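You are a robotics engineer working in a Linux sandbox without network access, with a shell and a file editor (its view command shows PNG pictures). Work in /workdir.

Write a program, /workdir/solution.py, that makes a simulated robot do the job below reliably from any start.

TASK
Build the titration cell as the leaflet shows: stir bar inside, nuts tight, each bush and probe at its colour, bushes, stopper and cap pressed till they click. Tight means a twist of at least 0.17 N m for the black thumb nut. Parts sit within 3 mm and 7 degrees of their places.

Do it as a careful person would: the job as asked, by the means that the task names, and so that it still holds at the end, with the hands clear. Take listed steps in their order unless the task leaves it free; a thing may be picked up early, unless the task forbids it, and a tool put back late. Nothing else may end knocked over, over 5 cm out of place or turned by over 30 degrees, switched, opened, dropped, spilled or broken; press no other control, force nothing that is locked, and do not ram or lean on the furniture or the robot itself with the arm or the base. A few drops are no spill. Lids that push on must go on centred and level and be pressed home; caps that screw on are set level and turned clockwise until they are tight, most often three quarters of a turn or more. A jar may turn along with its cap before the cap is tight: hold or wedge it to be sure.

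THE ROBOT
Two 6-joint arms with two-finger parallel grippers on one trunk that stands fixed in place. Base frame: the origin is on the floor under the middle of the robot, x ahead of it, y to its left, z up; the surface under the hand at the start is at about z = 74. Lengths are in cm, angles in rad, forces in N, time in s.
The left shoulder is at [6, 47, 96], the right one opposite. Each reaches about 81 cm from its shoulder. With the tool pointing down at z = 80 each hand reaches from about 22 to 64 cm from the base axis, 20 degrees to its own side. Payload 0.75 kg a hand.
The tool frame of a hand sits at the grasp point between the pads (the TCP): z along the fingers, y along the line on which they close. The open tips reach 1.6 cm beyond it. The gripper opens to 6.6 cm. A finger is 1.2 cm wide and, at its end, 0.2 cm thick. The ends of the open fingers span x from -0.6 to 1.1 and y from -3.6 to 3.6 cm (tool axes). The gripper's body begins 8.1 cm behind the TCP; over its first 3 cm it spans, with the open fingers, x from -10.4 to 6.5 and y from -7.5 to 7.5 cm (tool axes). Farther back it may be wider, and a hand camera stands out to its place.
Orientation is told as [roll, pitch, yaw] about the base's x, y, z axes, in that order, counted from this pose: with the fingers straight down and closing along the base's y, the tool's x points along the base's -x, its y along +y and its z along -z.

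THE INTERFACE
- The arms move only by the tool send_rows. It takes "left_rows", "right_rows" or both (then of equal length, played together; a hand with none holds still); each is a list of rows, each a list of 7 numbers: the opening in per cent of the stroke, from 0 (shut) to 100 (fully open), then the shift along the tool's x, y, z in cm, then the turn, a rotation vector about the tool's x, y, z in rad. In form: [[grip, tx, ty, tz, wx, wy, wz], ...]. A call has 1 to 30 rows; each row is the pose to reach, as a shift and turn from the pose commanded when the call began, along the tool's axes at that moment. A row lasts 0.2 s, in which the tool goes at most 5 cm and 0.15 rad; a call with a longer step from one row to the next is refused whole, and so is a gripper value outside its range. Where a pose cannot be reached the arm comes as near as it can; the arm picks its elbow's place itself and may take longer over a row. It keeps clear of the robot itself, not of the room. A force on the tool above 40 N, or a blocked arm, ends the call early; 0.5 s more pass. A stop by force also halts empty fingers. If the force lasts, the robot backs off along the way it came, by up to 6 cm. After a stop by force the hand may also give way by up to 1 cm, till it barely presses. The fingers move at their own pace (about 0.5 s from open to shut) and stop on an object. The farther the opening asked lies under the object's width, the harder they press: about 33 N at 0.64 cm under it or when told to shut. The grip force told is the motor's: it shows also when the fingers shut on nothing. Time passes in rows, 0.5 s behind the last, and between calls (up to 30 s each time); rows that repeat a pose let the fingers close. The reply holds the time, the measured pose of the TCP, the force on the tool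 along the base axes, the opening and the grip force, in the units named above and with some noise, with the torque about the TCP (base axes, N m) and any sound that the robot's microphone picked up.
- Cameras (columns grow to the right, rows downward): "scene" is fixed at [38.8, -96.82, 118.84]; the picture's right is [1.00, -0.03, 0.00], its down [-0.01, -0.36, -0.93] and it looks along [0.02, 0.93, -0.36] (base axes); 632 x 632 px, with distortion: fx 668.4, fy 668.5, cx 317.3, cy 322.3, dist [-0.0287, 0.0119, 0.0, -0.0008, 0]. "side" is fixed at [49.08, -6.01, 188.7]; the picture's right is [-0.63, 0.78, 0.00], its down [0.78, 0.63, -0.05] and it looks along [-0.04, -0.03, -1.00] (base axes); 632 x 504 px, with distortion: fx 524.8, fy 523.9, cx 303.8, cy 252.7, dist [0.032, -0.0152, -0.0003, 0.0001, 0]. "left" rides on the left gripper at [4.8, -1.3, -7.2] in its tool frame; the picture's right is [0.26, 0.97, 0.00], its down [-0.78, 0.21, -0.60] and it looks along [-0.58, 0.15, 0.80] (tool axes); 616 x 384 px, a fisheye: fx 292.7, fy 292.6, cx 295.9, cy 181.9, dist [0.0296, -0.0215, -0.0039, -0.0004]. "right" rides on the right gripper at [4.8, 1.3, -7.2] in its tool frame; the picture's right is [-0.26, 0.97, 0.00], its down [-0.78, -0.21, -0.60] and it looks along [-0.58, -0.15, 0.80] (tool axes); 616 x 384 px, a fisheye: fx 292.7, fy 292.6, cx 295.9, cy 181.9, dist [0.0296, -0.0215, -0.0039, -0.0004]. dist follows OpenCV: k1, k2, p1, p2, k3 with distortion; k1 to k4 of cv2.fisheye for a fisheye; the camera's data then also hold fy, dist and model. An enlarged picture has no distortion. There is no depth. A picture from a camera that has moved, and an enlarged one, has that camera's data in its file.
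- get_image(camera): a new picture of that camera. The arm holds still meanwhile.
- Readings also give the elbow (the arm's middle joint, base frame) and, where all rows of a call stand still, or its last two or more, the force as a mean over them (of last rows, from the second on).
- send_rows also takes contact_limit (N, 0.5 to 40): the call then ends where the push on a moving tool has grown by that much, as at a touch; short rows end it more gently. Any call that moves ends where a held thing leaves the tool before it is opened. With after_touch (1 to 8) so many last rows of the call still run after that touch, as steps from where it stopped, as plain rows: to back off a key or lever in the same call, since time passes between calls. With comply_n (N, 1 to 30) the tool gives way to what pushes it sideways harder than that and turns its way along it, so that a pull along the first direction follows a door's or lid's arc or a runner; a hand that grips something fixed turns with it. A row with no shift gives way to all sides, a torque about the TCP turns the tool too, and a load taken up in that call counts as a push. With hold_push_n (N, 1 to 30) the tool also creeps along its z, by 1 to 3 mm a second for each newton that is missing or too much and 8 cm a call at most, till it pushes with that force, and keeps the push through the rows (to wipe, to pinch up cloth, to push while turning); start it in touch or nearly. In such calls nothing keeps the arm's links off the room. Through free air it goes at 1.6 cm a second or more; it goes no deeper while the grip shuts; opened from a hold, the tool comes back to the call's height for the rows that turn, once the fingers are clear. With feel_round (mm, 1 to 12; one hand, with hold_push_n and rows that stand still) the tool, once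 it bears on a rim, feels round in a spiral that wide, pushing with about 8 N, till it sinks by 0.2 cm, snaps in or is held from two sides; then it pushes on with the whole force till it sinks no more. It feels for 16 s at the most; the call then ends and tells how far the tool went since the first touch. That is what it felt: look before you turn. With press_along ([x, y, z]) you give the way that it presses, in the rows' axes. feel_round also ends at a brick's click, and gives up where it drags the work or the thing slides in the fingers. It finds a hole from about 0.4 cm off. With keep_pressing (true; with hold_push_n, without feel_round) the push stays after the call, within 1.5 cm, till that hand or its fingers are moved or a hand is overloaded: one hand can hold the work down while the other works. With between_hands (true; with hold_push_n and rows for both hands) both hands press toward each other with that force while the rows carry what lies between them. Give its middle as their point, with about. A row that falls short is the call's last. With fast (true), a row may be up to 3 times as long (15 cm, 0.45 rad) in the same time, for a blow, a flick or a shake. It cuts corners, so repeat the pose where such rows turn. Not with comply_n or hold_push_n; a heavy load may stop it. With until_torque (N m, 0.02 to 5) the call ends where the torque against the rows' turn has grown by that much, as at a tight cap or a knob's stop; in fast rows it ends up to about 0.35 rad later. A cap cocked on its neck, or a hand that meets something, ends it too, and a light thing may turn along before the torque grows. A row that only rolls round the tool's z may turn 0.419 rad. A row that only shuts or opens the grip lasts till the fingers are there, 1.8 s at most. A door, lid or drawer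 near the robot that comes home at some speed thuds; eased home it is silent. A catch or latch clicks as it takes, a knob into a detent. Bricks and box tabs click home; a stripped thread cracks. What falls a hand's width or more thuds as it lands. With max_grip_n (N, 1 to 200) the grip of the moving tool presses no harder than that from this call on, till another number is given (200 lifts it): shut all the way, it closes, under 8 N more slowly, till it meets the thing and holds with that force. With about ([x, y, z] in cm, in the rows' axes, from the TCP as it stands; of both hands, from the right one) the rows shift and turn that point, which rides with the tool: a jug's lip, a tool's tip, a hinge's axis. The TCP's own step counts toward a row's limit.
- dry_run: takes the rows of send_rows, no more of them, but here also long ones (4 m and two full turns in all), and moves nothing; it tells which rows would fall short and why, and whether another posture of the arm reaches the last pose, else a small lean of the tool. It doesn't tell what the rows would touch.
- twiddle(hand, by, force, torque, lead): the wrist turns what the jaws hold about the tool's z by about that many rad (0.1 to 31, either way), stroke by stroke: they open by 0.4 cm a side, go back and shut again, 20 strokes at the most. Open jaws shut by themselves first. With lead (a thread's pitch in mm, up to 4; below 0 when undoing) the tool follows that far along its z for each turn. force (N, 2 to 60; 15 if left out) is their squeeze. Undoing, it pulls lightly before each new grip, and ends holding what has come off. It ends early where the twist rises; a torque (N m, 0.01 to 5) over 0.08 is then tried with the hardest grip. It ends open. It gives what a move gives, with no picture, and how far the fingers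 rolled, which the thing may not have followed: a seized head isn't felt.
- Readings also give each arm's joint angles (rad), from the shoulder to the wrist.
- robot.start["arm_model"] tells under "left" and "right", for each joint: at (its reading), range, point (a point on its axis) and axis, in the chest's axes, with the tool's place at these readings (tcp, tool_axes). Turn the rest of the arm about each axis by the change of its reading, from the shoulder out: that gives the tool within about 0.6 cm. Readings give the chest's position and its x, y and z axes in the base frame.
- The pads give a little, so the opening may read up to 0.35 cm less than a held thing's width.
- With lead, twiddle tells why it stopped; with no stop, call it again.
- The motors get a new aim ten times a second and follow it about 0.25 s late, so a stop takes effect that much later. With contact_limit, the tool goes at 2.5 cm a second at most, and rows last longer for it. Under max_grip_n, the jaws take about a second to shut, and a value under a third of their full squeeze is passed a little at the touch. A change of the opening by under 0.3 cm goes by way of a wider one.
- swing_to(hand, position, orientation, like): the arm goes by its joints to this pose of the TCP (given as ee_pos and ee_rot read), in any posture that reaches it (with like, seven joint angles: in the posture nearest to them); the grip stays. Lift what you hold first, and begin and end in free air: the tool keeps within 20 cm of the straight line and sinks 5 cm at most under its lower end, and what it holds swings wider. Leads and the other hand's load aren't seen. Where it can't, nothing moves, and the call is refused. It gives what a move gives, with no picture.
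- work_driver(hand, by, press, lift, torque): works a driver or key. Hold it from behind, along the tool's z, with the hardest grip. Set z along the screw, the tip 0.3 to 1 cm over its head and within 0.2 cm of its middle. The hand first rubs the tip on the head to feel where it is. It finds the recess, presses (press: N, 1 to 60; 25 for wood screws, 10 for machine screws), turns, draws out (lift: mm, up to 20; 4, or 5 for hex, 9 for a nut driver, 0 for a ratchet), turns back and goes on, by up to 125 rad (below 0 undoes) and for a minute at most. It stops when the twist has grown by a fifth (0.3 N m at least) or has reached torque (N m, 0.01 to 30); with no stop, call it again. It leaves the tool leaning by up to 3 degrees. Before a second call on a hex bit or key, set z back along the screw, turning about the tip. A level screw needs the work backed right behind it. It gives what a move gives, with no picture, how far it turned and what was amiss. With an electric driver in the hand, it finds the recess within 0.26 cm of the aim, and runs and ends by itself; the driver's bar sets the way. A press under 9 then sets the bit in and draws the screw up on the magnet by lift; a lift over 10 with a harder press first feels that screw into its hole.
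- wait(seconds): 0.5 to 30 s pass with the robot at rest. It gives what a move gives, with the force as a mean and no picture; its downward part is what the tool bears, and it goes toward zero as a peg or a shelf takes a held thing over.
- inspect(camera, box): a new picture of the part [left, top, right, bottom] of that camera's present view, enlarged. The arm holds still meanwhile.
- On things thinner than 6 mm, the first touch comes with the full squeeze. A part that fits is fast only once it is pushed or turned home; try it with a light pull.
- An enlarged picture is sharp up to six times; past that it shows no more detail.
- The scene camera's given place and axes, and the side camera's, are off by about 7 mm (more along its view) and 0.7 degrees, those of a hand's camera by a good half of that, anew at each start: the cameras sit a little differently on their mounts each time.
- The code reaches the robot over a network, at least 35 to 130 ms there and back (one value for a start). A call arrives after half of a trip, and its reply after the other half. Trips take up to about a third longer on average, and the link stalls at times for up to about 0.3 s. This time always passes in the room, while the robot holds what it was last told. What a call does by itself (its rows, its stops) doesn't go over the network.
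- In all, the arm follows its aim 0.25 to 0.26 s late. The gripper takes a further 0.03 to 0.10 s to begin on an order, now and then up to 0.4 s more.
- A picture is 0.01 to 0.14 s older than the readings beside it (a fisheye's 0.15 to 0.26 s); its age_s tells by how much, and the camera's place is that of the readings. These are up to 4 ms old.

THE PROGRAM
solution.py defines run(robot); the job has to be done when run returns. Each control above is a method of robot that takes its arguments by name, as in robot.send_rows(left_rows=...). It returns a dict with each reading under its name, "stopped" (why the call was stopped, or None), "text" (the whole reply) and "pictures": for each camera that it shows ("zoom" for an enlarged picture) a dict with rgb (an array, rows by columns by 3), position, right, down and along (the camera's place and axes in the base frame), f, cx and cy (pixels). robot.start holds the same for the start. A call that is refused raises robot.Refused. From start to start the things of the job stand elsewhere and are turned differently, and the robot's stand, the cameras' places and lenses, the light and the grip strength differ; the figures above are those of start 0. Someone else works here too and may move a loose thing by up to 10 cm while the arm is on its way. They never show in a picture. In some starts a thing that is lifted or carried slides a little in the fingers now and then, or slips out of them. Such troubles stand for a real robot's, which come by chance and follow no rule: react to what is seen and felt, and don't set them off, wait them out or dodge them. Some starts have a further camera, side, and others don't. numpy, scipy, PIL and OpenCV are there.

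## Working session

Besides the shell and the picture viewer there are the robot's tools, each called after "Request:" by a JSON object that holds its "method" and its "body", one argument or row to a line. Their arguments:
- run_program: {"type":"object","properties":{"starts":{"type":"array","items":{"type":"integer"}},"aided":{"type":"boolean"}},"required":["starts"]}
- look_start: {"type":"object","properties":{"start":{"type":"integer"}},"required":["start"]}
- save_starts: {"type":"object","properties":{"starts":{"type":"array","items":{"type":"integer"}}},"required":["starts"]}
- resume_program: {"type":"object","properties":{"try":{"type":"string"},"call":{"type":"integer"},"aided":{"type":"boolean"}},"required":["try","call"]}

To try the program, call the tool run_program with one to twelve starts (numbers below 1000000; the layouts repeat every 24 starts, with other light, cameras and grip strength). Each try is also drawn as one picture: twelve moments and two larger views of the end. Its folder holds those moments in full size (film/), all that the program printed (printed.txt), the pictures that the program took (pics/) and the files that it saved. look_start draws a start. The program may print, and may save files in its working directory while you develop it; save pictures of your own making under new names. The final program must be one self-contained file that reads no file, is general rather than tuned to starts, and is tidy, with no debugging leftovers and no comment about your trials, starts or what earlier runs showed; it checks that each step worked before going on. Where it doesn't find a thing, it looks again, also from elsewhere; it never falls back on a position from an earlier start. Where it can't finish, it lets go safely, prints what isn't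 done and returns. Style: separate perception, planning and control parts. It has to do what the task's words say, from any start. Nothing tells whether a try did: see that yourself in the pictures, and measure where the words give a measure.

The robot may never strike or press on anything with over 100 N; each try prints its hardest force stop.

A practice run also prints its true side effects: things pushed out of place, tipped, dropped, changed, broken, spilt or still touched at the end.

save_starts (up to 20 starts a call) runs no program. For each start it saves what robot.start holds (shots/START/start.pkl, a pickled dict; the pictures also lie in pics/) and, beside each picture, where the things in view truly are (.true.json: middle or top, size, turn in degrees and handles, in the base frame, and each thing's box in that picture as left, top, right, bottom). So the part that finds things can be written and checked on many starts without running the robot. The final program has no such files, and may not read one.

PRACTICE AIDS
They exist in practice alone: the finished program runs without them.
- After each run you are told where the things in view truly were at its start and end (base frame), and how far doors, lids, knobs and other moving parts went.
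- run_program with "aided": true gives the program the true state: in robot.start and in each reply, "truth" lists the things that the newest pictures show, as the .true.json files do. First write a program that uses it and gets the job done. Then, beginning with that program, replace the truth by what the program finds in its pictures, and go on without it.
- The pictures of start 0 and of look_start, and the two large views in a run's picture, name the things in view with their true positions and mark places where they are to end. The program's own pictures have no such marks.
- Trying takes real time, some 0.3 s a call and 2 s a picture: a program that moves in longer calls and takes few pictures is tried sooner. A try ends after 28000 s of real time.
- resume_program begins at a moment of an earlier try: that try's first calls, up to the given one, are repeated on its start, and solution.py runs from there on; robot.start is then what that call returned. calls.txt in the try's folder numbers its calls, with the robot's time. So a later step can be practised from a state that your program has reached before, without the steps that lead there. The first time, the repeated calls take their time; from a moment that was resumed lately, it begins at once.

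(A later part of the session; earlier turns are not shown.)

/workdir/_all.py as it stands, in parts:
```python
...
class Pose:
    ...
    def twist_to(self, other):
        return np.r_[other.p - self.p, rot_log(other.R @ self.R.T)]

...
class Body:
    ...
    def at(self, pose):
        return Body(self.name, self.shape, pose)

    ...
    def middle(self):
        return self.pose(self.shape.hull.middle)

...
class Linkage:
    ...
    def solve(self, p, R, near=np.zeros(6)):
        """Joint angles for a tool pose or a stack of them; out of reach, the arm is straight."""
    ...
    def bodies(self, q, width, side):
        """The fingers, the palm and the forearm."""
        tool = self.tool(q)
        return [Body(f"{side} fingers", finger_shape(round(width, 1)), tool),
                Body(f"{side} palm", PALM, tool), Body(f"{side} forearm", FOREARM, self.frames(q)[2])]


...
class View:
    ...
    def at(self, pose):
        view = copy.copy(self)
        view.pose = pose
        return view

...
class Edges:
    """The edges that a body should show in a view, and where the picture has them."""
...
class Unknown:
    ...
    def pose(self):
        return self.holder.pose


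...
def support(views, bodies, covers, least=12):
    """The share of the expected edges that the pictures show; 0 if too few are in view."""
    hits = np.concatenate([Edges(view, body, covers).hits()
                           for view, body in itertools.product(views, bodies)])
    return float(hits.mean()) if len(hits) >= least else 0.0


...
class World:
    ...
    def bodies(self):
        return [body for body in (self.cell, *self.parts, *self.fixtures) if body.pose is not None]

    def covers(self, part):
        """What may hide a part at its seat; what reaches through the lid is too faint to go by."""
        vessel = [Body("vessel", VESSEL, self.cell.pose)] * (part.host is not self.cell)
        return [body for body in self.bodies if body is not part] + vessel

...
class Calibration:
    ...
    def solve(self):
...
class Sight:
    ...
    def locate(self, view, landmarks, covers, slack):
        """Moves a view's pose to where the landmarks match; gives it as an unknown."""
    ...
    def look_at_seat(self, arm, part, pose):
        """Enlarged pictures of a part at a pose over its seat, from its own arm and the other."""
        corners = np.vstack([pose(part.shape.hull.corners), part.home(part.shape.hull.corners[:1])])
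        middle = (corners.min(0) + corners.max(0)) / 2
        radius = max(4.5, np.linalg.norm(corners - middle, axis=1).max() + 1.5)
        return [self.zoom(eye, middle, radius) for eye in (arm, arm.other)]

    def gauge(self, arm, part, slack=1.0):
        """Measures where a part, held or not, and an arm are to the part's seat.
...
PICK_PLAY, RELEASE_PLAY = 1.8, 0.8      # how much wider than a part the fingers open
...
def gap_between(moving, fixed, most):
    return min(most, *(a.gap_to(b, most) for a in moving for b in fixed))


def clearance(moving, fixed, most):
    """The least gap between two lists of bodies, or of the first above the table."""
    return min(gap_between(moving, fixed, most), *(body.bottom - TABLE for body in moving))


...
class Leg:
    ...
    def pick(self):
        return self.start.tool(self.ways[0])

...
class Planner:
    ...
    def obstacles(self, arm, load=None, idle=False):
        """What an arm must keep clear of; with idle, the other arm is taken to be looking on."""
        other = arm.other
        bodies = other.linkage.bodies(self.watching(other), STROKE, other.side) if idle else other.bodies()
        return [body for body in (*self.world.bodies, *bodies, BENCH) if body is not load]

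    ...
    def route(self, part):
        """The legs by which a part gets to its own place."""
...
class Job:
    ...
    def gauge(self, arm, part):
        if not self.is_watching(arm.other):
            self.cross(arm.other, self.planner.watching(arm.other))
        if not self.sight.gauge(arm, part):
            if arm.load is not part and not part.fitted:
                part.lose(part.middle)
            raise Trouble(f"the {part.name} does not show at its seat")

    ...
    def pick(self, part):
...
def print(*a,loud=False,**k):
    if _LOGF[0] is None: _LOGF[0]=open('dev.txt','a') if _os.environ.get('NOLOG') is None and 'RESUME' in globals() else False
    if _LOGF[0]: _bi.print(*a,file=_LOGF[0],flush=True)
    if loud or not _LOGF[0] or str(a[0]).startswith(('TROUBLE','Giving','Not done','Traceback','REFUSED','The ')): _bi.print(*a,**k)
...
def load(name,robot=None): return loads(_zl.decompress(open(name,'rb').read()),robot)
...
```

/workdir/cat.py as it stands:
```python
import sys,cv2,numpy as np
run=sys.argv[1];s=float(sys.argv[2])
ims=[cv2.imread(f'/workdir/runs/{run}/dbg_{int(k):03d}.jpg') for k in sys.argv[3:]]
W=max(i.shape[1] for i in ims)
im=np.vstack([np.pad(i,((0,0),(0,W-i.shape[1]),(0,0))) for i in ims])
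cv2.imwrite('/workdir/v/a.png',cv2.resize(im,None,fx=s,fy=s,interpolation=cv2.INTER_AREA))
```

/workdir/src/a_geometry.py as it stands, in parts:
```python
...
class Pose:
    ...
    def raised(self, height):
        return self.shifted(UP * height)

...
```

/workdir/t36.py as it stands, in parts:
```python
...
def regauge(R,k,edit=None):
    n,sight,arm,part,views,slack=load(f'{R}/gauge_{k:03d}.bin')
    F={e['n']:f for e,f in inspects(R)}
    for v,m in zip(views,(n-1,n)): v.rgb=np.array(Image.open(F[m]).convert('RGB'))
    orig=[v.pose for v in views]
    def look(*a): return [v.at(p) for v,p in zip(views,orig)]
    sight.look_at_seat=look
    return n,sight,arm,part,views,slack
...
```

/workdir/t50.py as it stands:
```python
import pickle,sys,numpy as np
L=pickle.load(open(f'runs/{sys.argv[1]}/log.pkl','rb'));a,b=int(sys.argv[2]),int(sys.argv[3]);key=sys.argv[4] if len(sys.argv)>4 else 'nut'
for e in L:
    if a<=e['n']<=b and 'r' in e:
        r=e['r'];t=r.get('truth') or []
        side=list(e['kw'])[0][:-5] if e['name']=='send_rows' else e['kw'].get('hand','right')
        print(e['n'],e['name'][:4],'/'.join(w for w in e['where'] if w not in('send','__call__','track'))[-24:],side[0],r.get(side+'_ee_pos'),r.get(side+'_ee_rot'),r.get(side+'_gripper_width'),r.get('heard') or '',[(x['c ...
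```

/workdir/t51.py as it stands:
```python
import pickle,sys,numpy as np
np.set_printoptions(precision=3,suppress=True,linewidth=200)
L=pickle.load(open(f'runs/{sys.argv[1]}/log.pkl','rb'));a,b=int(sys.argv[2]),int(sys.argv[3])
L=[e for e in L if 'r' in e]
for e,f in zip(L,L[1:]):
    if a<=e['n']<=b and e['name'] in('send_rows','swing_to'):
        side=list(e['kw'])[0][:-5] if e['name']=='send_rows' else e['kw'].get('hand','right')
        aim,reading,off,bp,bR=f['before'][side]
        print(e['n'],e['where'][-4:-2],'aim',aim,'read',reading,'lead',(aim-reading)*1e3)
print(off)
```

```bash
cd /workdir; export OMP_NUM_THREADS=1; cat t33.py | head -30; cat > t52.py <<'E'
from t36 import *
import _all
R='runs/'+sys.argv[1]
for k in map(int,sys.argv[2:]):
    n,sight,arm,part,views,slack=regauge(R,k)
    views=sight.look_at_seat()
    held=arm.load is part
    body = part.at(arm.tool @ arm.hold if held else part.pose)
    landmarks = sight.landmarks(part);covers = [*sight.world.covers(part), body]
    for v in views:
        p0=v.pose;s0=support([v],landmarks,covers)
        sight.locate(v,landmarks,covers,slack)
        print(k,v.arm.side,len(Edges(v,landmarks[0],covers)),'%.2f -> %.2f'%(s0,support([v],landmarks,covers)),p0.twist_to(v.pose)*[1,1,1,57,57,57])
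    sight.gauge(arm,part,slack)
E
python3 t52.py 030_start5 4 5 6 7
```

```text
from dev import *
def inspects(R):
    L=pickle.load(open(R+'/log.pkl','rb'))
    pics=[e for e in L if e['name'] in('inspect','get_image') and 'r' in e]
    files=sorted([f for f in glob.glob(R+'/pics/*.png') if not os.path.basename(f).startswith('000')],key=lambda f:int(os.path.basename(f).split('_')[0]))
    return list(zip(pics,files))
if __name__=='__main__':
    R='runs/024_start9';I=[(e,f) for e,f in inspects(R) if 'gauge' in e['where'] and 'deliver' in e['where'] and 640<e['n']<800]
    print([(e['n'],os.path.basename(f)) for e,f in I])
    ims=[np.array(Image.open(f))[::-1,::-1] for e,f in I[1::2]]
    sheet([cv2.resize(i[60:440,170:400],None,fx=1.7,fy=1.7,interpolation=cv2.INTER_CUBIC) for i in ims[1:]],'v/a.png',4)
4 left 0 0.00 -> 0.00 [0. 0. 0. 0. 0. 0.]
4 right 302 0.60 -> 0.84 [-0.    0.05  0.01 -0.21  0.04 -0.06]
  gauge#1 lid [0.99 0.84 0.84]
5 left 19 1.00 -> 1.00 [0. 0. 0. 0. 0. 0.]
5 right 168 0.64 -> 0.61 [ 0.04  0.23 -0.11  0.24 -0.07  0.  ]
  gauge#2 lid [1.   0.63 0.6 ]
6 left 16 1.00 -> 1.00 [0. 0. 0. 0. 0. 0.]
6 right 170 0.64 -> 0.59 [ 0.07  0.27 -0.12  0.23 -0.01 -0.05]
  gauge#3 lid [0.99 0.57 0.53]
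7 left 16 0.81 -> 0.81 [0. 0. 0. 0. 0. 0.]
7 right 171 0.61 -> 0.57 [ 0.04  0.13 -0.18  0.37 -0.29  0.05]
  gauge#4 lid [0.99 0.63 0.6 ]
```

```bash
cd /workdir; grep -n -A14 "leg orange bush" runs/030_start16/dev.txt | head -40 | cut -c1-150; python3 cat.py 030_start16 0.8 15 16 
```

```text
59:leg orange bush [('left', 48, np.float64(6.3))]
60-  spot#16 orange bush 1.0
61-  STOP 434 send_rows stopped in row 4 (left hand): the force on the tool passed its limit at 40 N (the readings
62-TROUBLE stopped in row 4 (left hand): the force on the tool passed its limit at 40 N (the readings are from after the stop); the commanded pose is 
63:leg orange bush [('left', 48, np.float64(8.6))]
64-  spot#17 orange bush 0.99
65-  STOP 442 send_rows stopped in row 2 (left hand): the force on the tool passed its limit at 40 N (the readings
66-TROUBLE stopped in row 2 (left hand): the force on the tool passed its limit at 40 N (the readings are from after the stop); the commanded pose is 
67:leg orange bush [('left', 48, np.float64(10.5))]
68-  spot#18 orange bush 0.97
69-  STOP 449 send_rows stopped in row 4 (left hand): the force on the tool passed its limit at 45 N (the readings
70-TROUBLE stopped in row 4 (left hand): the force on the tool passed its limit at 45 N (the readings are from after the stop); the commanded pose is 
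71:leg orange bush [('left', 42, np.float64(7.6)), ('right', 28, np.float64(3.6))]
72-  spot#19 orange bush 1.0
73-   grip 1.8 [-0.271  0.072  0.023 -0.003 -0.005  0.001]
74:leg orange bush [('right', 28, np.float64(3.6))]
75-  spot#20 orange bush 0.91
76-   grip 1.82 [ 0.028 -0.024  0.107 -0.    -0.002 -0.   ]
77-  gauge#21 orange bush [0.84 0.96 0.96 0.96]
78-  enter h 0.78 [-0.    0.    0.38 -0.18 -0.  ] F [-4.  -2.3  1.2] T [ 0.1  -0.16 -0.01] w 1.81
79-  enter h 0.15 [ 0.    0.07  0.31 -0.21  0.  ] F [-0.5 -0.3  3.9] T [-0.27  0.15  0.08] w 1.81
80-  HEARD 499 snap send_rows ['push_home', 'press', 'send', '__call__']
81-  enter h 0.01 [-0.03  0.03  0.19  0.12 -0.  ] F [1.2 0.7 8.4] T [ 0.08 -0.23 -0.08] w 1.81
82-  gauge#22 orange bush [0.89 0.96 0.96 0.96]
83-  at [-0.01 -0.01  0.   -0.    0.01] True 0
84-[504] t=773 cpu=69 orange bush
85-leg blue bush [('right', 42, np.float64(4.0))]
86-  spot#23 blue bush 0.84
87-   grip 1.81 [ 0.198  0.068 -0.032 -0.004  0.008  0.002]
88-  gauge#24 blue bush [0.86 0.96 0.99 0.94]
```

View /workdir/runs/030_start16/pics/000_scene.png

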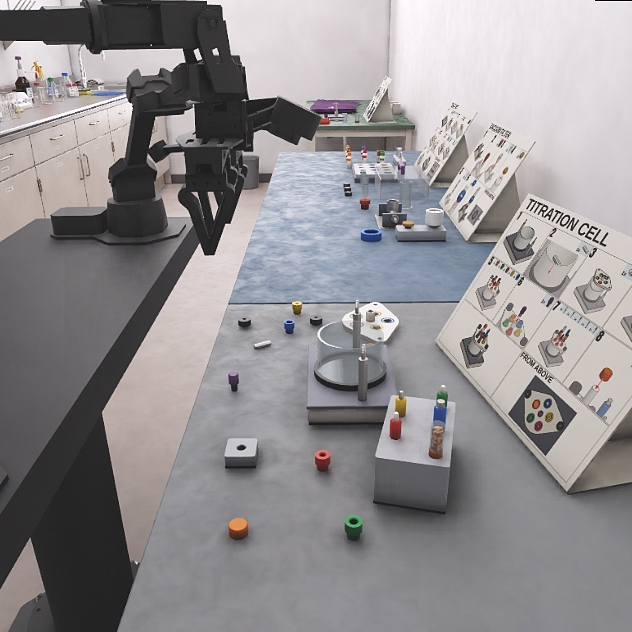

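```bash
cd /workdir; python3 cat.py 030_start16 0.8 16 19; cat > t53.py <<'E'
from dev import *
job=load('runs/030_start16/state_0426.bin')
for b in job.world.bodies: print(b.name,b.middle.round(2),round(b.pose.tilt,2),round(np.degrees(b.pose.yaw)))
L=pickle.load(open('runs/030_start16/log.pkl','rb'))
for e in L:
    if e['n'] in(59,433,434,442,449,451): print(e['n'],[(x['name'],x['centre'],x['yaw'],x['tilt']) for x in e['r'].get('truth') or [] if 'bush' in x['name'] or 'stand' in x['name'] or 'cell' in x['name']or 'base' in x['name']], e['r']['text'][:300] if e['n']==434 else '')
E
python3 t53.py
```

```text
cell [ 53.27 -10.76  80.1 ] 0.0 -1
stir bar [ 54.12 -10.27  78.33] 1.57 24
lid [ 53.29 -10.68  85.51] 0.0 -1
left thumb nut [54.78 -2.98 85.75] 0.0 -1
right thumb nut [ 54.56 -18.58  85.75] 0.0 -1
blue bush [43.17 11.04 75.1 ] 0.0 0
orange bush [57.53  0.64 75.1 ] 0.0 0
green bush [ 51.74 -41.82  75.1 ] 0.0 0
red bush [ 48.64 -29.77  75.1 ] 0.0 0
yellow bush [44.46 19.89 75.1 ] 0.0 0
stopper [35.06 -9.86 75.5 ] 0.0 0
blue probe [ 62.83 -31.53  79.8 ] 0.0 0
yellow probe [ 58.57 -27.84  79.4 ] 0.0 0
green probe [ 64.11 -26.66  79.4 ] 0.0 0
red probe [ 57.3  -32.65  79.6 ] 0.0 -15
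orange probe [ 61.47 -36.31  81.3 ] 0.0 0
cap [ 38.97 -41.01  74.65] 0.0 0
rack [ 60.39 -30.85  77.4 ] 0.0 75
block [ 37.97 -27.48  75.1 ] 0.0 -1
59 [('cell lid', [58.0, 14.5, 75.5], -92.0, 0), ('blue port bush', [42.6, 11.6, 75.1], 66.0, 0), ('yellow port bush', [43.8, 20.4, 75.1], -169.0, 0), ('red port bush', [48.6, -29.1, 75.1], -5.0, 0), ('green port bush', [52.0, -41.1, 75.1], -171.0, 0), ('orange port bush', [57.0, 1.4, 75.1], 151.0, 0)] 
433 [('cell lid', [53.0, -9.9, 85.5], -90.0, 0), ('blue port bush', [42.6, 11.6, 75.1], 66.0, 0), ('yellow port bush', [43.8, 20.4, 75.1], -169.0, 0), ('red port bush', [48.6, -29.1, 75.1], -5.0, 0), ('green port bush', [52.0, -41.1, 75.1], -171.0, 0), ('orange port bush', [57.0, 1.4, 75.1], 151.0, 0)] 
434 [('cell lid', [53.0, -9.9, 85.5], -90.0, 0), ('blue port bush', [42.6, 11.6, 75.1], 66.0, 0), ('yellow port bush', [43.8, 20.4, 75.1], -169.0, 0), ('red port bush', [48.6, -29.1, 75.1], -5.0, 0), ('green port bush', [52.0, -41.1, 75.1], -171.0, 0), ('orange port bush', [57.0, 1.4, 75.1], 151.0, 0)] time: 785.2
left_ee_pos: [56.95, 1.37, 77.81]
left_ee_rot: [0.058, -0.801, -1.167]
left_ft_force: [-2.6, 2.0, -2.4]
left_wrist_torque: [-0.11, -0.21, 0.17]
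left_gripper_width: 4.14
left_gripper_force: 2.7
left_joint angles: [0.641, 1.038, 0.0, 1.033, 0.805, 0.447, -1.131]
left_elbow: [29.25, 29.52, 
442 [('cell lid', [53.0, -9.9, 85.5], -90.0, 0), ('blue port bush', [42.6, 11.6, 75.1], 66.0, 0), ('yellow port bush', [43.8, 20.4, 75.1], -169.0, 0), ('red port bush', [48.6, -29.1, 75.1], -5.0, 0), ('green port bush', [52.0, -41.1, 75.1], -171.0, 0), ('orange port bush', [57.0, 1.4, 75.1], 151.0, 0)] 
449 [('cell lid', [53.0, -9.9, 85.5], -90.0, 0), ('blue port bush', [42.6, 11.6, 75.1], 66.0, 0), ('yellow port bush', [43.8, 20.4, 75.1], -169.0, 0), ('red port bush', [48.6, -29.1, 75.1], -5.0, 0), ('green port bush', [52.0, -41.1, 75.1], -171.0, 0), ('orange port bush', [57.0, 1.4, 75.1], 151.0, 0)] 
451 [('cell lid', [53.0, -9.9, 85.5], -90.0, 0), ('blue port bush', [42.6, 11.6, 75.1], 66.0, 0), ('yellow port bush', [43.8, 20.4, 75.1], -169.0, 0), ('red port bush', [48.6, -29.1, 75.1], -5.0, 0), ('green port bush', [52.0, -41.1, 75.1], -171.0, 0), ('orange port bush', [57.0, 1.4, 75.1], 151.0, 0)] 
```

View /workdir/v/a.png

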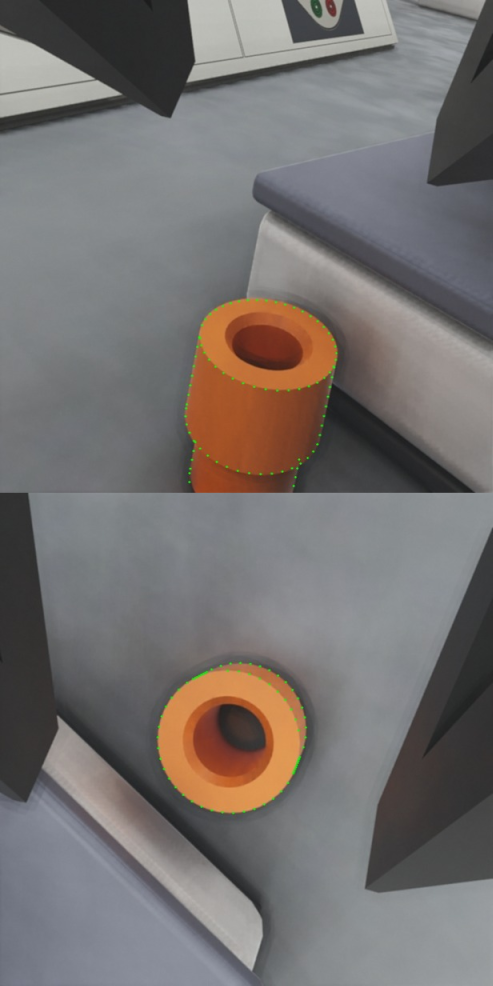

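```bash
cd /workdir; export OMP_NUM_THREADS=1; cat > t53.py <<'E'
from dev import *
job=load('runs/030_start16/state_0426.bin')
P={p.name:p for p in job.world.parts}
part=P['orange bush']
for k in range(4):
    legs=job.planner.route(part);leg=legs[0];arm=leg.arm
    fixed=job.planner.obstacles(arm,part,idle=True)
    out=[]
    for h in (0,0.35,0.8,1.3,1.75,3.5):
        tool=leg.pick.raised(h)
        f,*rest=arm.linkage.bodies(arm.linkage.solve(tool.p,tool.R),part.kind.width+PICK_PLAY,arm.side)
        out.append((round(gap_between([f],fixed,1.0),2),round(clearance(rest,fixed,3),1)))
    print([(l.arm.side,round(l.cost,1)) for l in legs],out)
    part.tried.append(leg.pick)
E
python3 t53.py; sed -n 150,344p src/a_geometry.py
```

```text
[('left', np.float64(6.3))] [(np.float64(0.13), np.float64(2.6)), (np.float64(0.13), np.float64(2.8)), (np.float64(-0.0), 3), (np.float64(0.18), 3), (np.float64(0.45), 3), (1.0, 3)]
[('left', np.float64(8.3))] [(np.float64(0.13), np.float64(2.6)), (np.float64(0.13), np.float64(2.8)), (np.float64(-0.0), 3), (np.float64(0.18), 3), (np.float64(0.45), 3), (1.0, 3)]
[('left', np.float64(10.3))] [(np.float64(0.13), np.float64(2.6)), (np.float64(0.13), np.float64(2.8)), (np.float64(-0.0), 3), (np.float64(0.18), 3), (np.float64(0.45), 3), (1.0, 3)]
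[('left', np.float64(7.2)), ('right', np.float64(3.6))] [(np.float64(0.37), np.float64(1.2)), (np.float64(0.41), np.float64(1.3)), (np.float64(0.22), np.float64(1.1)), (np.float64(0.15), np.float64(1.4)), (np.float64(0.12), np.float64(1.6)), (np.float64(0.99), 3)]
        return (points @ self.planes[:, :3].T + self.planes[:, 3]).max(-1)

    def surface(self, spacing):
        """Its corners, and points all over its faces about spacing apart."""
        points = [self.corners]
        for face in self.faces:
            count = int(2 * np.ptp(face, axis=0).max() / spacing) + 1
            shares = grid(range(count + 1), range(count + 1))
            shares = shares[shares.sum(1) <= count] / count
            points.append(face[0] + shares @ (face[1:] - face[0]))
        points = np.vstack(points)
        _, first = np.unique((points / spacing).round(), axis=0, return_index=True)
        return points[np.union1d(first, np.arange(len(self.corners)))]

    def hides(self, eye, points, grow):
        """Which of the points lie behind the solid, grown by a margin, as seen from eye."""
        rays = points - eye
        slope = rays @ self.planes[:, :3].T
        slope[np.abs(slope) < 1e-9] = 1e-9
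        t = -(self.planes[:, :3] @ eye + self.planes[:, 3] - grow) / slope
        enter = np.where(slope < 0, t, 0.0).max(1)
        leave = np.where(slope > 0, t, 1.0).min(1)
        return enter < np.minimum(leave, 1 - 0.03 / np.linalg.norm(rays, axis=1))


def circle(radius, count, at=(0.0, 0.0), phase=0.0):
    a = phase + np.arange(count) * 2 * np.pi / count
    return np.c_[np.cos(a), np.sin(a)] * radius + at


def rectangle(half_x, half_y, at=(0.0, 0.0), rounding=0.0):
    signs = np.array([[1, 1], [-1, 1], [-1, -1], [1, -1]])
    centres = signs * [half_x - rounding, half_y - rounding] + at
    if not rounding:
        return centres
    return outline(np.vstack([circle(rounding, 12, c) for c in centres]))


def outline(points):
    return points[ConvexHull(points).vertices]


def at_height(points, z):
    return np.c_[points, np.full(len(points), z)]


def slab(polygon, z0, z1):
    return Solid(np.vstack([at_height(polygon, z0), at_height(polygon, z1)]))


class Shape:
    """What a thing looks like (edge samples) and the room it takes (convex solids).

    An edge sample holds its point, its tangent, the normals of the two faces that meet in
    it, and two contrasts as RGB weights: the thing against its background, for when the
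    edge is an outline, and the first face against the second, for when both are seen.
    Solids hide what lies behind them or within their halo; glass only takes room.
    """

    def __init__(self, spacing=0.1, solids=(), halo=0.05):
        self.spacing, self.halo = spacing, halo
        self.edges = np.zeros((0, 6, 3))
        self.solids, self.glass = list(solids), []

    @cached_property
    def hull(self):
        return Solid(np.vstack([solid.corners for solid in self.solids + self.glass]))

    @cached_property
    def skin(self):
        return np.vstack([solid.surface(0.6) for solid in self.solids + self.glass])

    def add_edges(self, points, tangent, first, second, look, crease=ORIGIN):
        columns = np.broadcast_arrays(points, tangent, unit(first), unit(second), look, crease)
        self.edges = np.concatenate([self.edges, np.stack(columns, 1)])
        return self

    def line(self, a, b, first, second, look, crease=ORIGIN):
        a, b = np.array(a, float), np.array(b, float)
        count = max(1, round(np.linalg.norm(b - a) / self.spacing))
        points = a + (b - a) * ((np.arange(count) + 0.5) / count)[:, None]
        return self.add_edges(points, unit(b - a), first, second, look, crease)

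    def rim(self, radius, z, first, second, look, crease=ORIGIN, at=(0.0, 0.0)):
        """A level circle between two faces whose normals are given as (radial, upward)."""
        count = int(np.clip(2 * np.pi * radius / self.spacing, 20, 120))
        radial = at_height(circle(1.0, count), 0.0)
        return self.add_edges(radial * radius + [*at, z], np.cross(UP, radial),
                              radial * first[0] + UP * first[1],
                              radial * second[0] + UP * second[1], look, crease)

    def paint(self, radius, z, contrast, at=(0.0, 0.0)):
        """A circle on a level face, with the contrast of its inside against its outside."""
        return self.rim(radius, z, (-0.01, 1), (0.01, 1), ORIGIN, contrast, at)

    def lathe(self, profile, look, at=(0.0, 0.0), top=ORIGIN, ends=(True, True), solid=True):
        """A convex body of revolution; profile lists (radius, z) from the bottom up."""
        profile = np.array(profile, float)
        steps = np.diff(profile, axis=0)
        normals = [(0, -1), *unit(steps[:, ::-1] * [1, -1]), (0, 1)]
        last = len(profile) - 1
        for k, (radius, z) in enumerate(profile):
            if (k > 0 or ends[0]) and (k < last or ends[1]):
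                self.rim(radius, z, normals[k + 1], normals[k], look,
                         top if k == last else ORIGIN, at)
        sides = 40
        spokes = at_height(circle(1.0, sides), 0.0)
        before, after = (at_height(circle(1.0, sides, phase=s * np.pi / sides), 0.0)
                         for s in (-1, 1))
        for (r0, z0), (r1, z1), (out, up) in zip(profile, profile[1:], normals[1:]):
            if z1 - z0 > 0.25:
                for spoke, a, b in zip(spokes, before, after):
                    self.line(spoke * r0 + [*at, z0], spoke * r1 + [*at, z1],
                              a * out + UP * up, b * out + UP * up, look)
        if solid:
            self.solids.append(Solid(np.vstack([at_height(circle(r, 16, at), z)
                                                for r, z in profile])))
        return self

    def loft(self, lower, upper, look, top=ORIGIN, rims=(None, None)):
        """A convex body between two level polygons (n x 3) that run anticlockwise."""
        normals = unit(np.cross(np.roll(lower, -1, 0) - lower, upper - lower))
        below, above = (look if rim is None else rim for rim in rims)
        for k, normal in enumerate(normals):
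            following = (k + 1) % len(lower)
            self.line(upper[k], upper[following], UP, normal, above, top)
            self.line(lower[k], lower[following], normal, -UP, below)
            self.line(lower[k], upper[k], normals[k - 1], normal, look)
        self.solids.append(Solid(np.vstack([lower, upper])))
        return self

    def prism(self, polygon, z0, z1, look, top=ORIGIN, rims=(None, None)):
        return self.loft(at_height(polygon, z0), at_height(polygon, z1), look, top, rims)

    def finished(self):
        """Drops the samples that have no contrast to look for."""
        self.edges = self.edges[np.abs(self.edges[:, 4:]).sum((1, 2)) > 0]
        return self


class Body:
    """A shape at a place."""

    def __init__(self, name, shape, pose=None):
        self.name, self.shape, self.pose = name, shape, pose

    def at(self, pose):
        return Body(self.name, self.shape, pose)

    @property
    def middle(self):
        return self.pose(self.shape.hull.middle)

    @property
    def top(self):
        return self.pose(self.shape.hull.corners)[:, 2].max()

    @property
    def bottom(self):
        return self.pose(self.shape.hull.corners)[:, 2].min()

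    def gaps(self, points, most):
        """How far each point lies from the body, counted up to most."""
        gaps = np.full(len(points), float(most))
        hull = self.shape.hull
        near = np.flatnonzero(((points - self.middle) ** 2).sum(1) < (hull.radius + most) ** 2)
        if len(near):
            local = (points[near] - self.pose.p) @ self.pose.R
            for solid in self.shape.solids + self.shape.glass:
                gaps[near] = np.minimum(gaps[near], solid.distance(local))
        return gaps

    def gap_to(self, other, most):
        """How far two bodies lie apart, counted up to most."""
        pairs = (self, other), (other, self)
        for a, b in pairs:
            if a.shape.hull.distance((b.middle - a.pose.p) @ a.pose.R) > b.shape.hull.radius + most:
                return most
        return min(a.gaps(b.pose(b.shape.skin), most).min() for a, b in pairs)

    def hides(self, eye, points, grow):
        hidden = np.zeros(len(points), bool)
        eye, points = (eye - self.pose.p) @ self.pose.R, (points - self.pose.p) @ self.pose.R
        rays = unit(points - eye)

        def in_line(solid):
            offset = solid.middle - eye
            return offset @ offset - (rays @ offset) ** 2 < (solid.radius + 2 * abs(grow)) ** 2

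        if in_line(self.shape.hull).any():
            for solid in self.shape.solids:
                near = in_line(solid) & ~hidden
                if near.any():
                    hidden[near] = solid.hides(eye, points[near], grow)
        return hidden
```

```bash
cd /workdir; grep -n -B3 -A3 "missed" runs/030_start3/dev.txt | cut -c1-150; python3 - <<'E'
import pickle
L=pickle.load(open('/workdir/runs/030_start3/log.pkl','rb'))
print([e['n'] for e in L if 'take_stock' in e.get('where',[])])
L=pickle.load(open('/workdir/runs/030_start17/log.pkl','rb'))
print([e['n'] for e in L if 'take_stock' in e.get('where',[])])
E
grep -n -B8 -A12 "does not go into" runs/030_start17/dev.txt | cut -c1-150
```

```text
50-  height 0.6
51-  gauge#14 left thumb nut [0.93 0.97 0.97 0.98]
52-  height 0.62
53:TROUBLE the fingers missed the left thumb nut
54-  gauge#15 left thumb nut [0.93 0.95 0.87 0.99]
55-  height 0.46
56-  friction left [0.   0.05 0.   0.03 0.   0.07]
[315, 316]
[207]
36-  spot#10 right thumb nut 0.81
37-   grip 2.4 [-0.061  0.07  -0.012 -0.01  -0.004 -0.004]
38-REFUSED swing_to it found no way there; nothing moved
39-REFUSED swing_to it found no way there; nothing moved
40-  gauge#11 right thumb nut [0.86 0.96 0.98 0.96]
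41-  enter h 1.32 [ 0.02  0.15  0.   -0.01 -0.  ] F [ 1.  -1.2  3.9] T [ 0.29  0.05 -0.07] w 2.4
42-  enter h 1.09 [-0.01  0.14  0.67  0.31 -0.  ] F [ 11.3 -13.6   4.5] T [ 0.33  0.08 -0.07] w 2.4
43-  enter h 0.96 [-0.15  0.26  1.17  0.74 -0.  ] F [-14.7  18.3   7.5] T [-0.12 -0.13  0.03] w 2.43
44:TROUBLE the right thumb nut does not go into its seat
45-  gauge#12 right thumb nut [0.85 0.97 1.   0.96]
46-  enter h 1.37 [-0.02  0.05  0.22  0.39  0.  ] F [ 1.3 -0.9  4.4] T [ 0.26  0.09 -0.11] w 2.36
47-  enter h 0.58 [ 0.02 -0.04  0.03  0.37  0.  ] F [-2.7  2.6  4.9] T [ 0.32  0.11 -0.13] w 2.36
48-  enter h 0.59 [ 0.02 -0.05 -0.01  0.34  0.  ] F [ 0.5 -1.   5.4] T [ 0.2   0.04 -0.1 ] w 2.36
49-  gauge#13 right thumb nut [0.87 0.95 0.97]
50-  at [ 0.05  0.03  0.59 -0.   -0.01] True 0
51-[222] t=323 cpu=55 right thumb nut
52-  gauge#14 right thumb nut [0.88 0.95 0.97 0.93]
53-  height 0.58
54-  gauge#15 left thumb nut [0.91 0.94 0.89 0.96]
55-  height 0.62
56-  friction left [0.01 0.   0.   0.04 0.01 0.08]
```

```bash
cd /workdir; python3 t50.py 030_start3 296 322 | cut -c1-190;  python3 t50.py 030_start17 196 212 | cut -c1-190
```

```text
296 send run_down/settle l [49.21, 2.49, 86.99] [-0.024, -0.522, 0.417] 3.52  [([49.4, -12.8, 85.8], 0, 177.0), ([49.4, 2.8, 86.3], 0, 4.0)]
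297 send run_down/settle l [49.19, 2.53, 87.01] [-0.019, -0.522, 0.412] 3.57  [([49.4, -12.8, 85.8], 0, 177.0), ([49.4, 2.8, 86.3], 0, 4.0)]
298 send run_down/take_nut/shut l [49.06, 2.43, 87.04] [-0.018, -0.523, 0.4] 2.42  [([49.4, -12.8, 85.8], 0, 177.0), ([49.4, 2.8, 86.3], 0, 4.0)]
299 send run_down/glide l [49.39, 2.68, 86.88] [-0.012, -0.527, -1.981] 2.39  [([49.4, -12.8, 85.8], 0, 177.0), ([49.4, 2.8, 86.3], 0, -128.0)]
300 send tighten/run_down/open_to l [49.37, 2.69, 86.89] [-0.014, -0.529, -1.981] 3.49  [([49.4, -12.8, 85.8], 0, 177.0), ([49.4, 2.8, 86.3], 0, -128.0)]
301 send run_down/glide l [48.66, 1.97, 87.0] [-0.017, -0.524, 0.405] 3.48  [([49.4, -12.8, 85.8], 0, 177.0), ([49.4, 2.8, 86.3], 0, -128.0)]
302 send run_down/take_nut/shut l [48.67, 2.12, 87.01] [-0.012, -0.525, 0.41] 2.54  [([49.4, -12.8, 85.8], 0, 177.0), ([49.4, 2.8, 86.3], 0, -129.0)]
303 send run_down/glide l [49.39, 2.7, 86.85] [-0.009, -0.53, -1.979] 2.39  [([49.4, -12.8, 85.8], 0, 177.0), ([49.4, 2.8, 86.3], 0, 81.0)]
304 send tighten/run_down/open_to l [49.38, 2.71, 86.85] [-0.009, -0.533, -1.983] 3.43  [([49.4, -12.8, 85.8], 0, 177.0), ([49.4, 2.8, 86.3], 0, 81.0)]
305 send run_down/glide l [48.63, 1.99, 87.02] [-0.012, -0.524, 0.396] 3.5  [([49.4, -12.8, 85.8], 0, 177.0), ([49.4, 2.8, 86.3], 0, 81.0)]
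306 send run_down/take_nut/shut l [48.69, 2.04, 87.01] [-0.011, -0.525, 0.409] 2.69  [([49.4, -12.8, 85.8], 0, 177.0), ([49.4, 2.8, 86.3], 0, 81.0)]
307 send run_down/glide l [49.36, 2.67, 86.86] [-0.009, -0.534, -1.981] 2.4  [([49.4, -12.8, 85.8], 0, 177.0), ([49.4, 2.8, 86.2], 0, -68.0)]
308 send tighten/run_down/open_to l [49.37, 2.64, 86.86] [-0.007, -0.538, -1.982] 3.43  [([49.4, -12.8, 85.8], 0, 177.0), ([49.4, 2.8, 86.2], 0, -68.0)]
309 send run_down/glide l [48.7, 1.9, 87.01] [-0.012, -0.526, 0.396] 3.52  [([49.4, -12.8, 85.8], 0, 177.0), ([49.4, 2.8, 86.2], 0, -68.0)]
310 send run_down/take_nut/shut l [48.75, 2.04, 87.02] [-0.012, -0.525, 0.406] 2.8  [([49.4, -12.8, 85.8], 0, 177.0), ([49.4, 2.8, 86.2], 0, -71.0)]
311 send run_down/glide l [49.32, 2.57, 86.87] [-0.005, -0.534, -1.983] 2.45  [([49.4, -12.8, 85.8], 0, 177.0), ([49.4, 2.8, 86.2], 0, 149.0)]
312 send tighten/run_down/open_to l [49.41, 2.57, 86.83] [0.0, -0.539, -1.985] 3.52  [([49.4, -12.8, 85.8], 0, 177.0), ([49.4, 2.8, 86.2], 0, 150.0)]
313 send run_down/glide l [48.62, 1.86, 87.01] [-0.014, -0.529, 0.396] 3.51  [([49.4, -12.8, 85.8], 0, 177.0), ([49.4, 2.8, 86.2], 0, 150.0)]
314 send run_down/take_nut/shut l [48.65, 1.92, 87.01] [-0.018, -0.529, 0.412] 2.95  [([49.4, -12.8, 85.8], 0, 177.0), ([49.4, 2.8, 86.2], 0, 150.0)]
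315 wait clamp/persist/take_stock r [31.87, -22.95, 99.91] [0.023, -0.965, 0.752] 3.53  [([49.4, -12.8, 85.8], 0, 177.0), ([49.4, 2.8, 86.2], 0, 150.0)]
316 send rsist/take_stock/open_to l [48.67, 1.94, 87.03] [-0.016, -0.532, 0.41] 3.68  [([49.4, -12.8, 85.8], 0, 177.0), ([49.4, 2.8, 86.2], 0, 150.0)]
317 send reach/glide l [48.63, 1.91, 89.4] [-0.023, -0.529, 0.414] 3.71  [([49.4, -12.8, 85.8], 0, 177.0), ([49.4, 2.8, 86.2], 0, 150.0)]
318 send tighten/run_down/open_to l [48.55, 1.91, 89.95] [-0.021, -0.525, 0.412] 3.72  [([49.4, -12.8, 85.8], 0, 177.0), ([49.4, 2.8, 86.2], 0, 150.0)]
319 insp /gauge/look_at_seat/zoom r None None None  [([49.4, -12.8, 85.8], 0, 177.0), ([49.4, 2.8, 86.2], 0, 150.0)]
320 insp /gauge/look_at_seat/zoom r None None None  [([49.4, -12.8, 85.8], 0, 177.0), ([49.4, 2.8, 86.2], 0, 150.0)]
321 send run_down/glide l [49.15, 2.55, 87.92] [-0.002, -0.529, 0.415] 3.47  [([49.4, -12.8, 85.8], 0, 177.0), ([49.4, 2.8, 86.2], 0, 150.0)]
322 send run_down/take_nut/shut l [49.19, 2.45, 87.68] [-0.004, -0.531, 0.41] 2.45  [([49.4, -12.8, 85.8], 0, 177.0), ([49.4, 2.8, 86.2], 0, 149.0)]
196 send travel/cross l [49.59, -11.91, 88.68] [-0.056, -0.8, -1.016] 2.4  [([49.4, 2.8, 86.3], 0, -1.0), ([49.3, -12.7, 87.6], 2, -31.0)]
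197 insp /gauge/look_at_seat/zoom r None None None  [([49.4, 2.8, 86.3], 0, -1.0), ([49.3, -12.7, 87.6], 2, -31.0)]
198 insp /gauge/look_at_seat/zoom r None None None  [([49.4, 2.8, 86.3], 0, -1.0), ([49.3, -12.7, 87.6], 2, -31.0)]
199 send enter/glide l [49.97, -12.04, 88.32] [-0.019, -0.808, -1.04] 2.4  [([49.4, 2.8, 86.3], 0, -1.0), ([49.7, -12.9, 87.2], 0, -31.0)]
200 send enter/settle l [49.64, -11.96, 87.88] [-0.023, -0.792, -1.052] 2.4  [([49.4, 2.8, 86.3], 0, -1.0), ([49.4, -12.8, 86.8], 1, -31.0)]
201 send enter/settle l [49.76, -12.22, 89.0] [-0.023, -0.818, -1.052] 2.4  [([49.4, 2.8, 86.3], 0, -1.0), ([49.5, -13.0, 87.9], 1, -31.0)]
202 send enter/settle l [49.74, -12.06, 88.24] [-0.014, -0.799, -1.061] 2.4  [([49.4, 2.8, 86.3], 0, -1.0), ([49.5, -12.8, 87.1], 0, -31.0)]
203 send enter/settle l [49.65, -12.09, 88.33] [-0.024, -0.796, -1.054] 2.4  [([49.4, 2.8, 86.3], 0, -1.0), ([49.4, -12.9, 87.2], 0, -32.0)]
204 send deliver/enter l [49.64, -12.19, 88.15] [-0.023, -0.801, -1.058] 2.4  [([49.4, 2.8, 86.3], 0, -1.0), ([49.4, -13.0, 87.1], 0, -32.0)]
205 send enter/glide l [49.66, -12.16, 87.92] [-0.024, -0.814, -1.061] 2.4  [([49.4, 2.8, 86.3], 0, -1.0), ([49.4, -12.9, 86.8], 0, -32.0)]
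206 send enter/glide l [49.79, -12.27, 87.78] [-0.023, -0.826, -1.065] 2.43  [([49.4, 2.8, 86.3], 0, -1.0), ([49.5, -13.0, 86.7], 7, -30.0)]
207 wait stall/persist/take_stock r [32.35, -22.22, 100.25] [0.071, -0.932, 0.696] 3.33  [([49.4, 2.8, 86.3], 0, -1.0), ([49.5, -12.9, 86.4], 6, -27.0)]
208 send reach/glide l [49.83, -12.23, 89.22] [-0.019, -0.822, -1.061] 2.36  [([49.4, 2.8, 86.3], 0, -1.0), ([49.5, -12.9, 88.2], 6, -26.0)]
209 insp /gauge/look_at_seat/zoom r None None None  [([49.4, 2.8, 86.3], 0, -1.0), ([49.5, -12.9, 88.2], 6, -26.0)]
210 insp /gauge/look_at_seat/zoom r None None None  [([49.4, 2.8, 86.3], 0, -1.0), ([49.5, -12.9, 88.2], 6, -26.0)]
211 send enter/glide l [49.6, -12.17, 87.97] [-0.066, -0.923, -1.028] 2.36  [([49.4, 2.8, 86.3], 0, -1.0), ([49.3, -12.9, 86.9], 0, -27.0)]
212 send enter/settle l [49.65, -12.16, 88.04] [-0.072, -0.927, -1.018] 2.36  [([49.4, 2.8, 86.3], 0, -1.0), ([49.4, -12.9, 87.0], 0, -27.0)]
```

```bash
cd /workdir; python3 t51.py 030_start3 291 303 | cut -c1-220; cat > t54.py <<'E'
import pickle,sys,glob,numpy as np,itertools,collections
rows=collections.defaultdict(list)
for R in sorted(glob.glob('runs/02[6-9]_*')+glob.glob('runs/03*')):
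    try: L=[e for e in pickle.load(open(R+'/log.pkl','rb')) if 'r' in e]
    except Exception: continue
    key=lambda e:next((w for w in ('enter','grasp','run_down') if w in e['where']),None) if 'settle' in e['where'] else None
    for k,g in itertools.groupby(L,key):
        if not k: continue
        g=list(g);side=list(g[0]['kw'])[0][:-5]
        q=g[-1]['r'][side+'_joint angles'];z=[e['r'][side+'_ee_pos'][2] for e in g]
        rows[k].append((q[3]-0.196,len(g),np.ptp(z),abs(q[5])))
for k,v in rows.items():
    v=np.array(v);print(k)
    for lo,hi in zip([0,.4,.5,.6,.7,.8,1.0,1.3,1.6],[.4,.5,.6,.7,.8,1.0,1.3,1.6,3]):
        m=(v[:,0]>=lo)&(v[:,0]<hi)
        if m.any(): print('  bend',lo,hi,'n',m.sum(),'mean tries %.1f'%v[m,1].mean(),'full %.2f'%(v[m,1]>=(6 if k=='enter' else 5)).mean(),'z range mean %.2f max %.2f'%(v[m,2].mean(),v[m,2].max()))
E
python3 t54.py
```

```text
292 ['glide', 'track'] aim [-0.958  1.011  0.539  0.516  1.435 -1.409] read [-0.959  1.056  0.54   0.513  1.434 -1.403] lead [  0.904 -45.073  -0.694   2.362   1.516  -5.592]
293 ['settle', 'track'] aim [-0.959  1.031  0.564  0.529  1.413 -1.421] read [-0.959  1.051  0.559  0.52   1.421 -1.415] lead [  0.323 -19.908   5.624   8.631  -8.449  -6.623]
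294 ['settle', 'track'] aim [-0.959  1.029  0.578  0.525  1.404 -1.427] read [-0.961  1.052  0.57   0.525  1.411 -1.424] lead [  1.547 -22.908   8.027  -0.369  -7.282  -2.335]
295 ['settle', 'track'] aim [-0.96   1.029  0.581  0.528  1.41  -1.424] read [-0.961  1.049  0.576  0.528  1.408 -1.429] lead [  1.393 -19.92    4.673  -0.26    1.767   5.721]
296 ['settle', 'track'] aim [-0.954  1.027  0.57   0.508  1.409 -1.411] read [-0.957  1.043  0.583  0.513  1.401 -1.426] lead [  2.054 -15.675 -13.39   -5.511   7.481  14.779]
297 ['settle', 'track'] aim [-0.955  1.025  0.589  0.514  1.405 -1.411] read [-0.956  1.043  0.583  0.513  1.404 -1.421] lead [  1.161 -18.043   6.509   0.357   1.118  10.176]
298 ['take_nut', 'shut'] aim [-0.955  1.025  0.589  0.514  1.405 -1.411] read [-0.959  1.035  0.598  0.515  1.394 -1.417] lead [  4.08  -10.002  -8.92   -1.381  11.178   6.171]
299 ['glide', 'track'] aim [-0.638  1.066  0.529 -0.527  1.437  1.4  ] read [-0.636  1.078  0.52  -0.52   1.447  1.389] lead [ -1.546 -12.443   9.081  -7.454  -9.723  11.859]
300 ['run_down', 'open_to'] aim [-0.638  1.066  0.529 -0.527  1.437  1.4  ] read [-0.636  1.078  0.519 -0.521  1.448  1.389] lead [ -1.935 -12.601   9.386  -6.106 -11.402  11.63 ]
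301 ['glide', 'track'] aim [-0.958  1.056  0.544  0.522  1.425 -1.419] read [-0.97   1.053  0.564  0.515  1.416 -1.422] lead [ 11.982   3.146 -20.023   6.677   8.774   3.146]
302 ['take_nut', 'shut'] aim [-0.958  1.056  0.544  0.522  1.425 -1.419] read [-0.969  1.057  0.556  0.518  1.427 -1.426] lead [ 11.481  -0.885 -12.383   3.994  -2.139   6.404]
303 ['glide', 'track'] aim [-0.638  1.066  0.53  -0.527  1.436  1.401] read [-0.636  1.065  0.548 -0.523  1.428  1.395] lead [ -2.247   1.004 -18.114  -4.658   7.848   5.614]
[ 0.001 -0.005  0.005 -0.009  0.012  0.017]
grasp
  bend 0 0.4 n 1 mean tries 3.0 full 0.00 z range mean 0.48 max 0.48
  bend 0.4 0.5 n 1 mean tries 2.0 full 0.00 z range mean 0.13 max 0.13
  bend 0.5 0.6 n 2 mean tries 3.0 full 0.50 z range mean 0.36 max 0.73
  bend 0.6 0.7 n 24 mean tries 3.2 full 0.33 z range mean 0.36 max 0.99
  bend 0.7 0.8 n 12 mean tries 2.0 full 0.00 z range mean 0.09 max 0.27
  bend 0.8 1.0 n 42 mean tries 1.9 full 0.02 z range mean 0.08 max 0.41
  bend 1.0 1.3 n 48 mean tries 1.6 full 0.04 z range mean 0.03 max 0.19
  bend 1.3 1.6 n 59 mean tries 1.5 full 0.03 z range mean 0.03 max 0.40
  bend 1.6 3 n 86 mean tries 1.7 full 0.06 z range mean 0.04 max 0.28
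enter
  bend 0 0.4 n 1 mean tries 4.0 full 0.00 z range mean 1.12 max 1.12
  bend 0.4 0.5 n 4 mean tries 4.0 full 0.25 z range mean 0.50 max 0.81
  bend 0.5 0.6 n 16 mean tries 4.4 full 0.56 z range mean 0.37 max 0.96
  bend 0.6 0.7 n 45 mean tries 4.3 full 0.44 z range mean 0.28 max 1.10
  bend 0.7 0.8 n 43 mean tries 4.0 full 0.40 z range mean 0.19 max 0.85
  bend 0.8 1.0 n 50 mean tries 3.7 full 0.30 z range mean 0.16 max 0.61
  bend 1.0 1.3 n 64 mean tries 3.4 full 0.27 z range mean 0.11 max 0.58
  bend 1.3 1.6 n 27 mean tries 3.7 full 0.37 z range mean 0.08 max 0.43
  bend 1.6 3 n 2 mean tries 1.0 full 0.00 z range mean 0.00 max 0.00
run_down
  bend 0 0.4 n 29 mean tries 3.0 full 0.34 z range mean 0.55 max 1.86
  bend 0.4 0.5 n 5 mean tries 3.0 full 0.20 z range mean 0.43 max 0.69
  bend 0.6 0.7 n 4 mean tries 2.2 full 0.00 z range mean 0.24 max 0.56
  bend 0.7 0.8 n 3 mean tries 1.7 full 0.00 z range mean 0.13 max 0.38
  bend 0.8 1.0 n 8 mean tries 2.0 full 0.00 z range mean 0.14 max 0.38
  bend 1.0 1.3 n 1 mean tries 3.0 full 0.00 z range mean 0.07 max 0.07
```

```bash
cd /workdir; export OMP_NUM_THREADS=1; cp -r src bak/src_c10a; cat dev.py | head -30; ls shots | tr '\n' ' '; python3 - <<'E'
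import json,glob
for s in range(24):
    f=glob.glob(f'/workdir/shots/{s}/pics/*scene.true.json')
    if not f: print(s,'none');continue
    t=json.load(open(f[0]));t=t.get('things',t) if isinstance(t,dict) else t
    if s==0: print([x['name'] for x in t])
    print(s,[(x['name'],x.get('centre') or x.get('middle'),x.get('yaw')) for x in t if 'vessel' in x['name'] or 'stirrer' in x['name'] or 'rack' in x['name']])
E
cat t40.py
```

```text
import glob,json,pickle,sys,os
from PIL import Image
ns={}
_src=''.join(open(f).read()+'\n\n' for f in sorted(glob.glob('/workdir/src/*.py')))
open(f'/workdir/_all{os.getpid()}.tmp','w').write(_src+open('/workdir/hook.py').read());os.replace(f'/workdir/_all{os.getpid()}.tmp','/workdir/_all.py')
from _all import *
import _all
np.set_printoptions(precision=2,suppress=True,linewidth=220)
def pic(f):
    p=json.load(open(f.replace('.png','.json')));p['rgb']=np.array(Image.open(f).convert('RGB'));return p
def lv(f): return View(pic(f))
def draw(view,bodies,covers=(),k=2,slack=0.02,flip=False):
    im=cv2.resize(view.rgb.astype(np.uint8),None,fx=k,fy=k,interpolation=cv2.INTER_CUBIC)
    for b in bodies:
        e=Edges(view,b,covers)
        if not len(e): continue
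        for p,w in zip(e.pixels,e.hits()):
            c=(0,255,0) if w else (255,0,255)
            q=(p+0.5)*k-0.5
            cv2.circle(im,(int(round(q[0]*16)),int(round(q[1]*16))),14,c,-1,cv2.LINE_AA,4)
    return im[::-1,::-1].copy() if flip else im
def sheet(ims,out,cols=2,scale=1.0,labels=None):
    W=max(i.shape[1] for i in ims);H=max(i.shape[0] for i in ims);rows=(len(ims)+cols-1)//cols
    M=np.zeros((H*rows,W*cols,3),np.uint8)
    for k,im in enumerate(ims):
        M[k//cols*H:k//cols*H+im.shape[0],k%cols*W:k%cols*W+im.shape[1]]=im
        if labels: cv2.putText(M,str(labels[k]),(k%cols*W+5,k//cols*H+int(18/scale)),0,0.55/scale,(255,255,0),max(1,int(1.5/scale)))
    if scale!=1: M=cv2.resize(M,None,fx=scale,fy=scale,interpolation=cv2.INTER_AREA)
    Image.fromarray(M).save(out)
0 1 10 100 1001 11 12 13 14 15 16 17 18 19 2 20 21 22 23 24 25 3 4 48 5 5002 6 7 77 77777 8 9 ['long stir bar', 'cell lid', 'blue electrode', 'yellow temperature probe', 'red dosing tip', 'green gas frit', 'orange drying tube', 'black thumb nut', 'black thumb nut', 'blue port bush', 'yellow port bush', 'red port bush', 'green port bush', 'orange port bush', 'orange drying tube cap', 'purple stopper']
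0 []
1 []
2 []
3 []
4 []
5 []
6 []
7 []
8 []
9 []
10 []
11 []
12 []
13 []
14 []
15 []
16 []
17 []
18 []
19 []
20 []
21 []
22 []
23 []
from t15 import *
def put(a,q): a.reading=q
def cross(j,a,goal,notes):
    for r,o in j.planner.swings(a,goal):
        for x,y in((a.q,r),(o,goal)):
            w=np.array([x]+a.linkage.straight_way(x,y))
            if np.abs(np.diff(w,axis=0)).max()>0.3 or np.abs(w[-1]-y).max()>0.01: notes.append('jump%.2f'%np.abs(np.diff(w,axis=0)).max())
        put(a,goal);return True
    return False
def travel(j,a,goal,notes):
    if cross(j,a,goal,notes): return
    notes.append('aside')
    if not(cross(j,a.other,j.planner.aside(a.other),notes) and cross(j,a,goal,notes)): notes.append('STUCK');put(a,goal)
def reach(j,a,tool,notes):
    if not j.is_watching(a.other): travel(j,a.other,j.planner.watching(a.other),notes)
    travel(j,a,a.linkage.solve(tool.p,tool.R),notes)
for i in eval(sys.argv[1]):
    j=true_job(i);out=[];t0=time.time();notes=[]
    for a in j.arms:
        for q in j.planner.tour(a):
            if not j.is_watching(a.other): travel(j,a.other,j.planner.watching(a.other),notes)
            travel(j,a,q,notes)
    out+=notes
    for step in j.world.steps:
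        for p in j.planner.in_order(step):
            legs=j.planner.route(p);n=''.join(x[0] for x in p.name.split());notes=[]
            for l in legs:
                a=l.arm;reach(j,a,l.pick.raised(HOVER),notes);t=l.pick.raised(l.start.rise);put(a,a.linkage.solve(t.p,t.R,a.q));a.load,a.hold=p,l.hold;a.width=a.opening=p.kind.width
                reach(j,a,(l.goal@l.hold.inverse()).raised(l.end.rise),notes);p.pose=l.goal;a.load=None
                if not j.is_watching(a.other): notes.append('back' if cross(j,a.other,j.planner.watching(a.other),notes) else 'NOBACK')
            p.pose=p.home if p.kind is not BAR else Pose(p.home.p)@BAR.rests['lying']
            if p.kind is NUT:
                a,tools=j.planner.stroke(p);notes.append(f'{a.side[0]}{len(tools)}');reach(j,a,tools[0].raised(3.1),notes)
            out.append(n+':'+('NONE' if not legs else '+'.join(map(show,legs)))+''.join('<'+x+'>' for x in notes))
    print(i,' '.join(out),round(time.time()-t0),flush=True)
```

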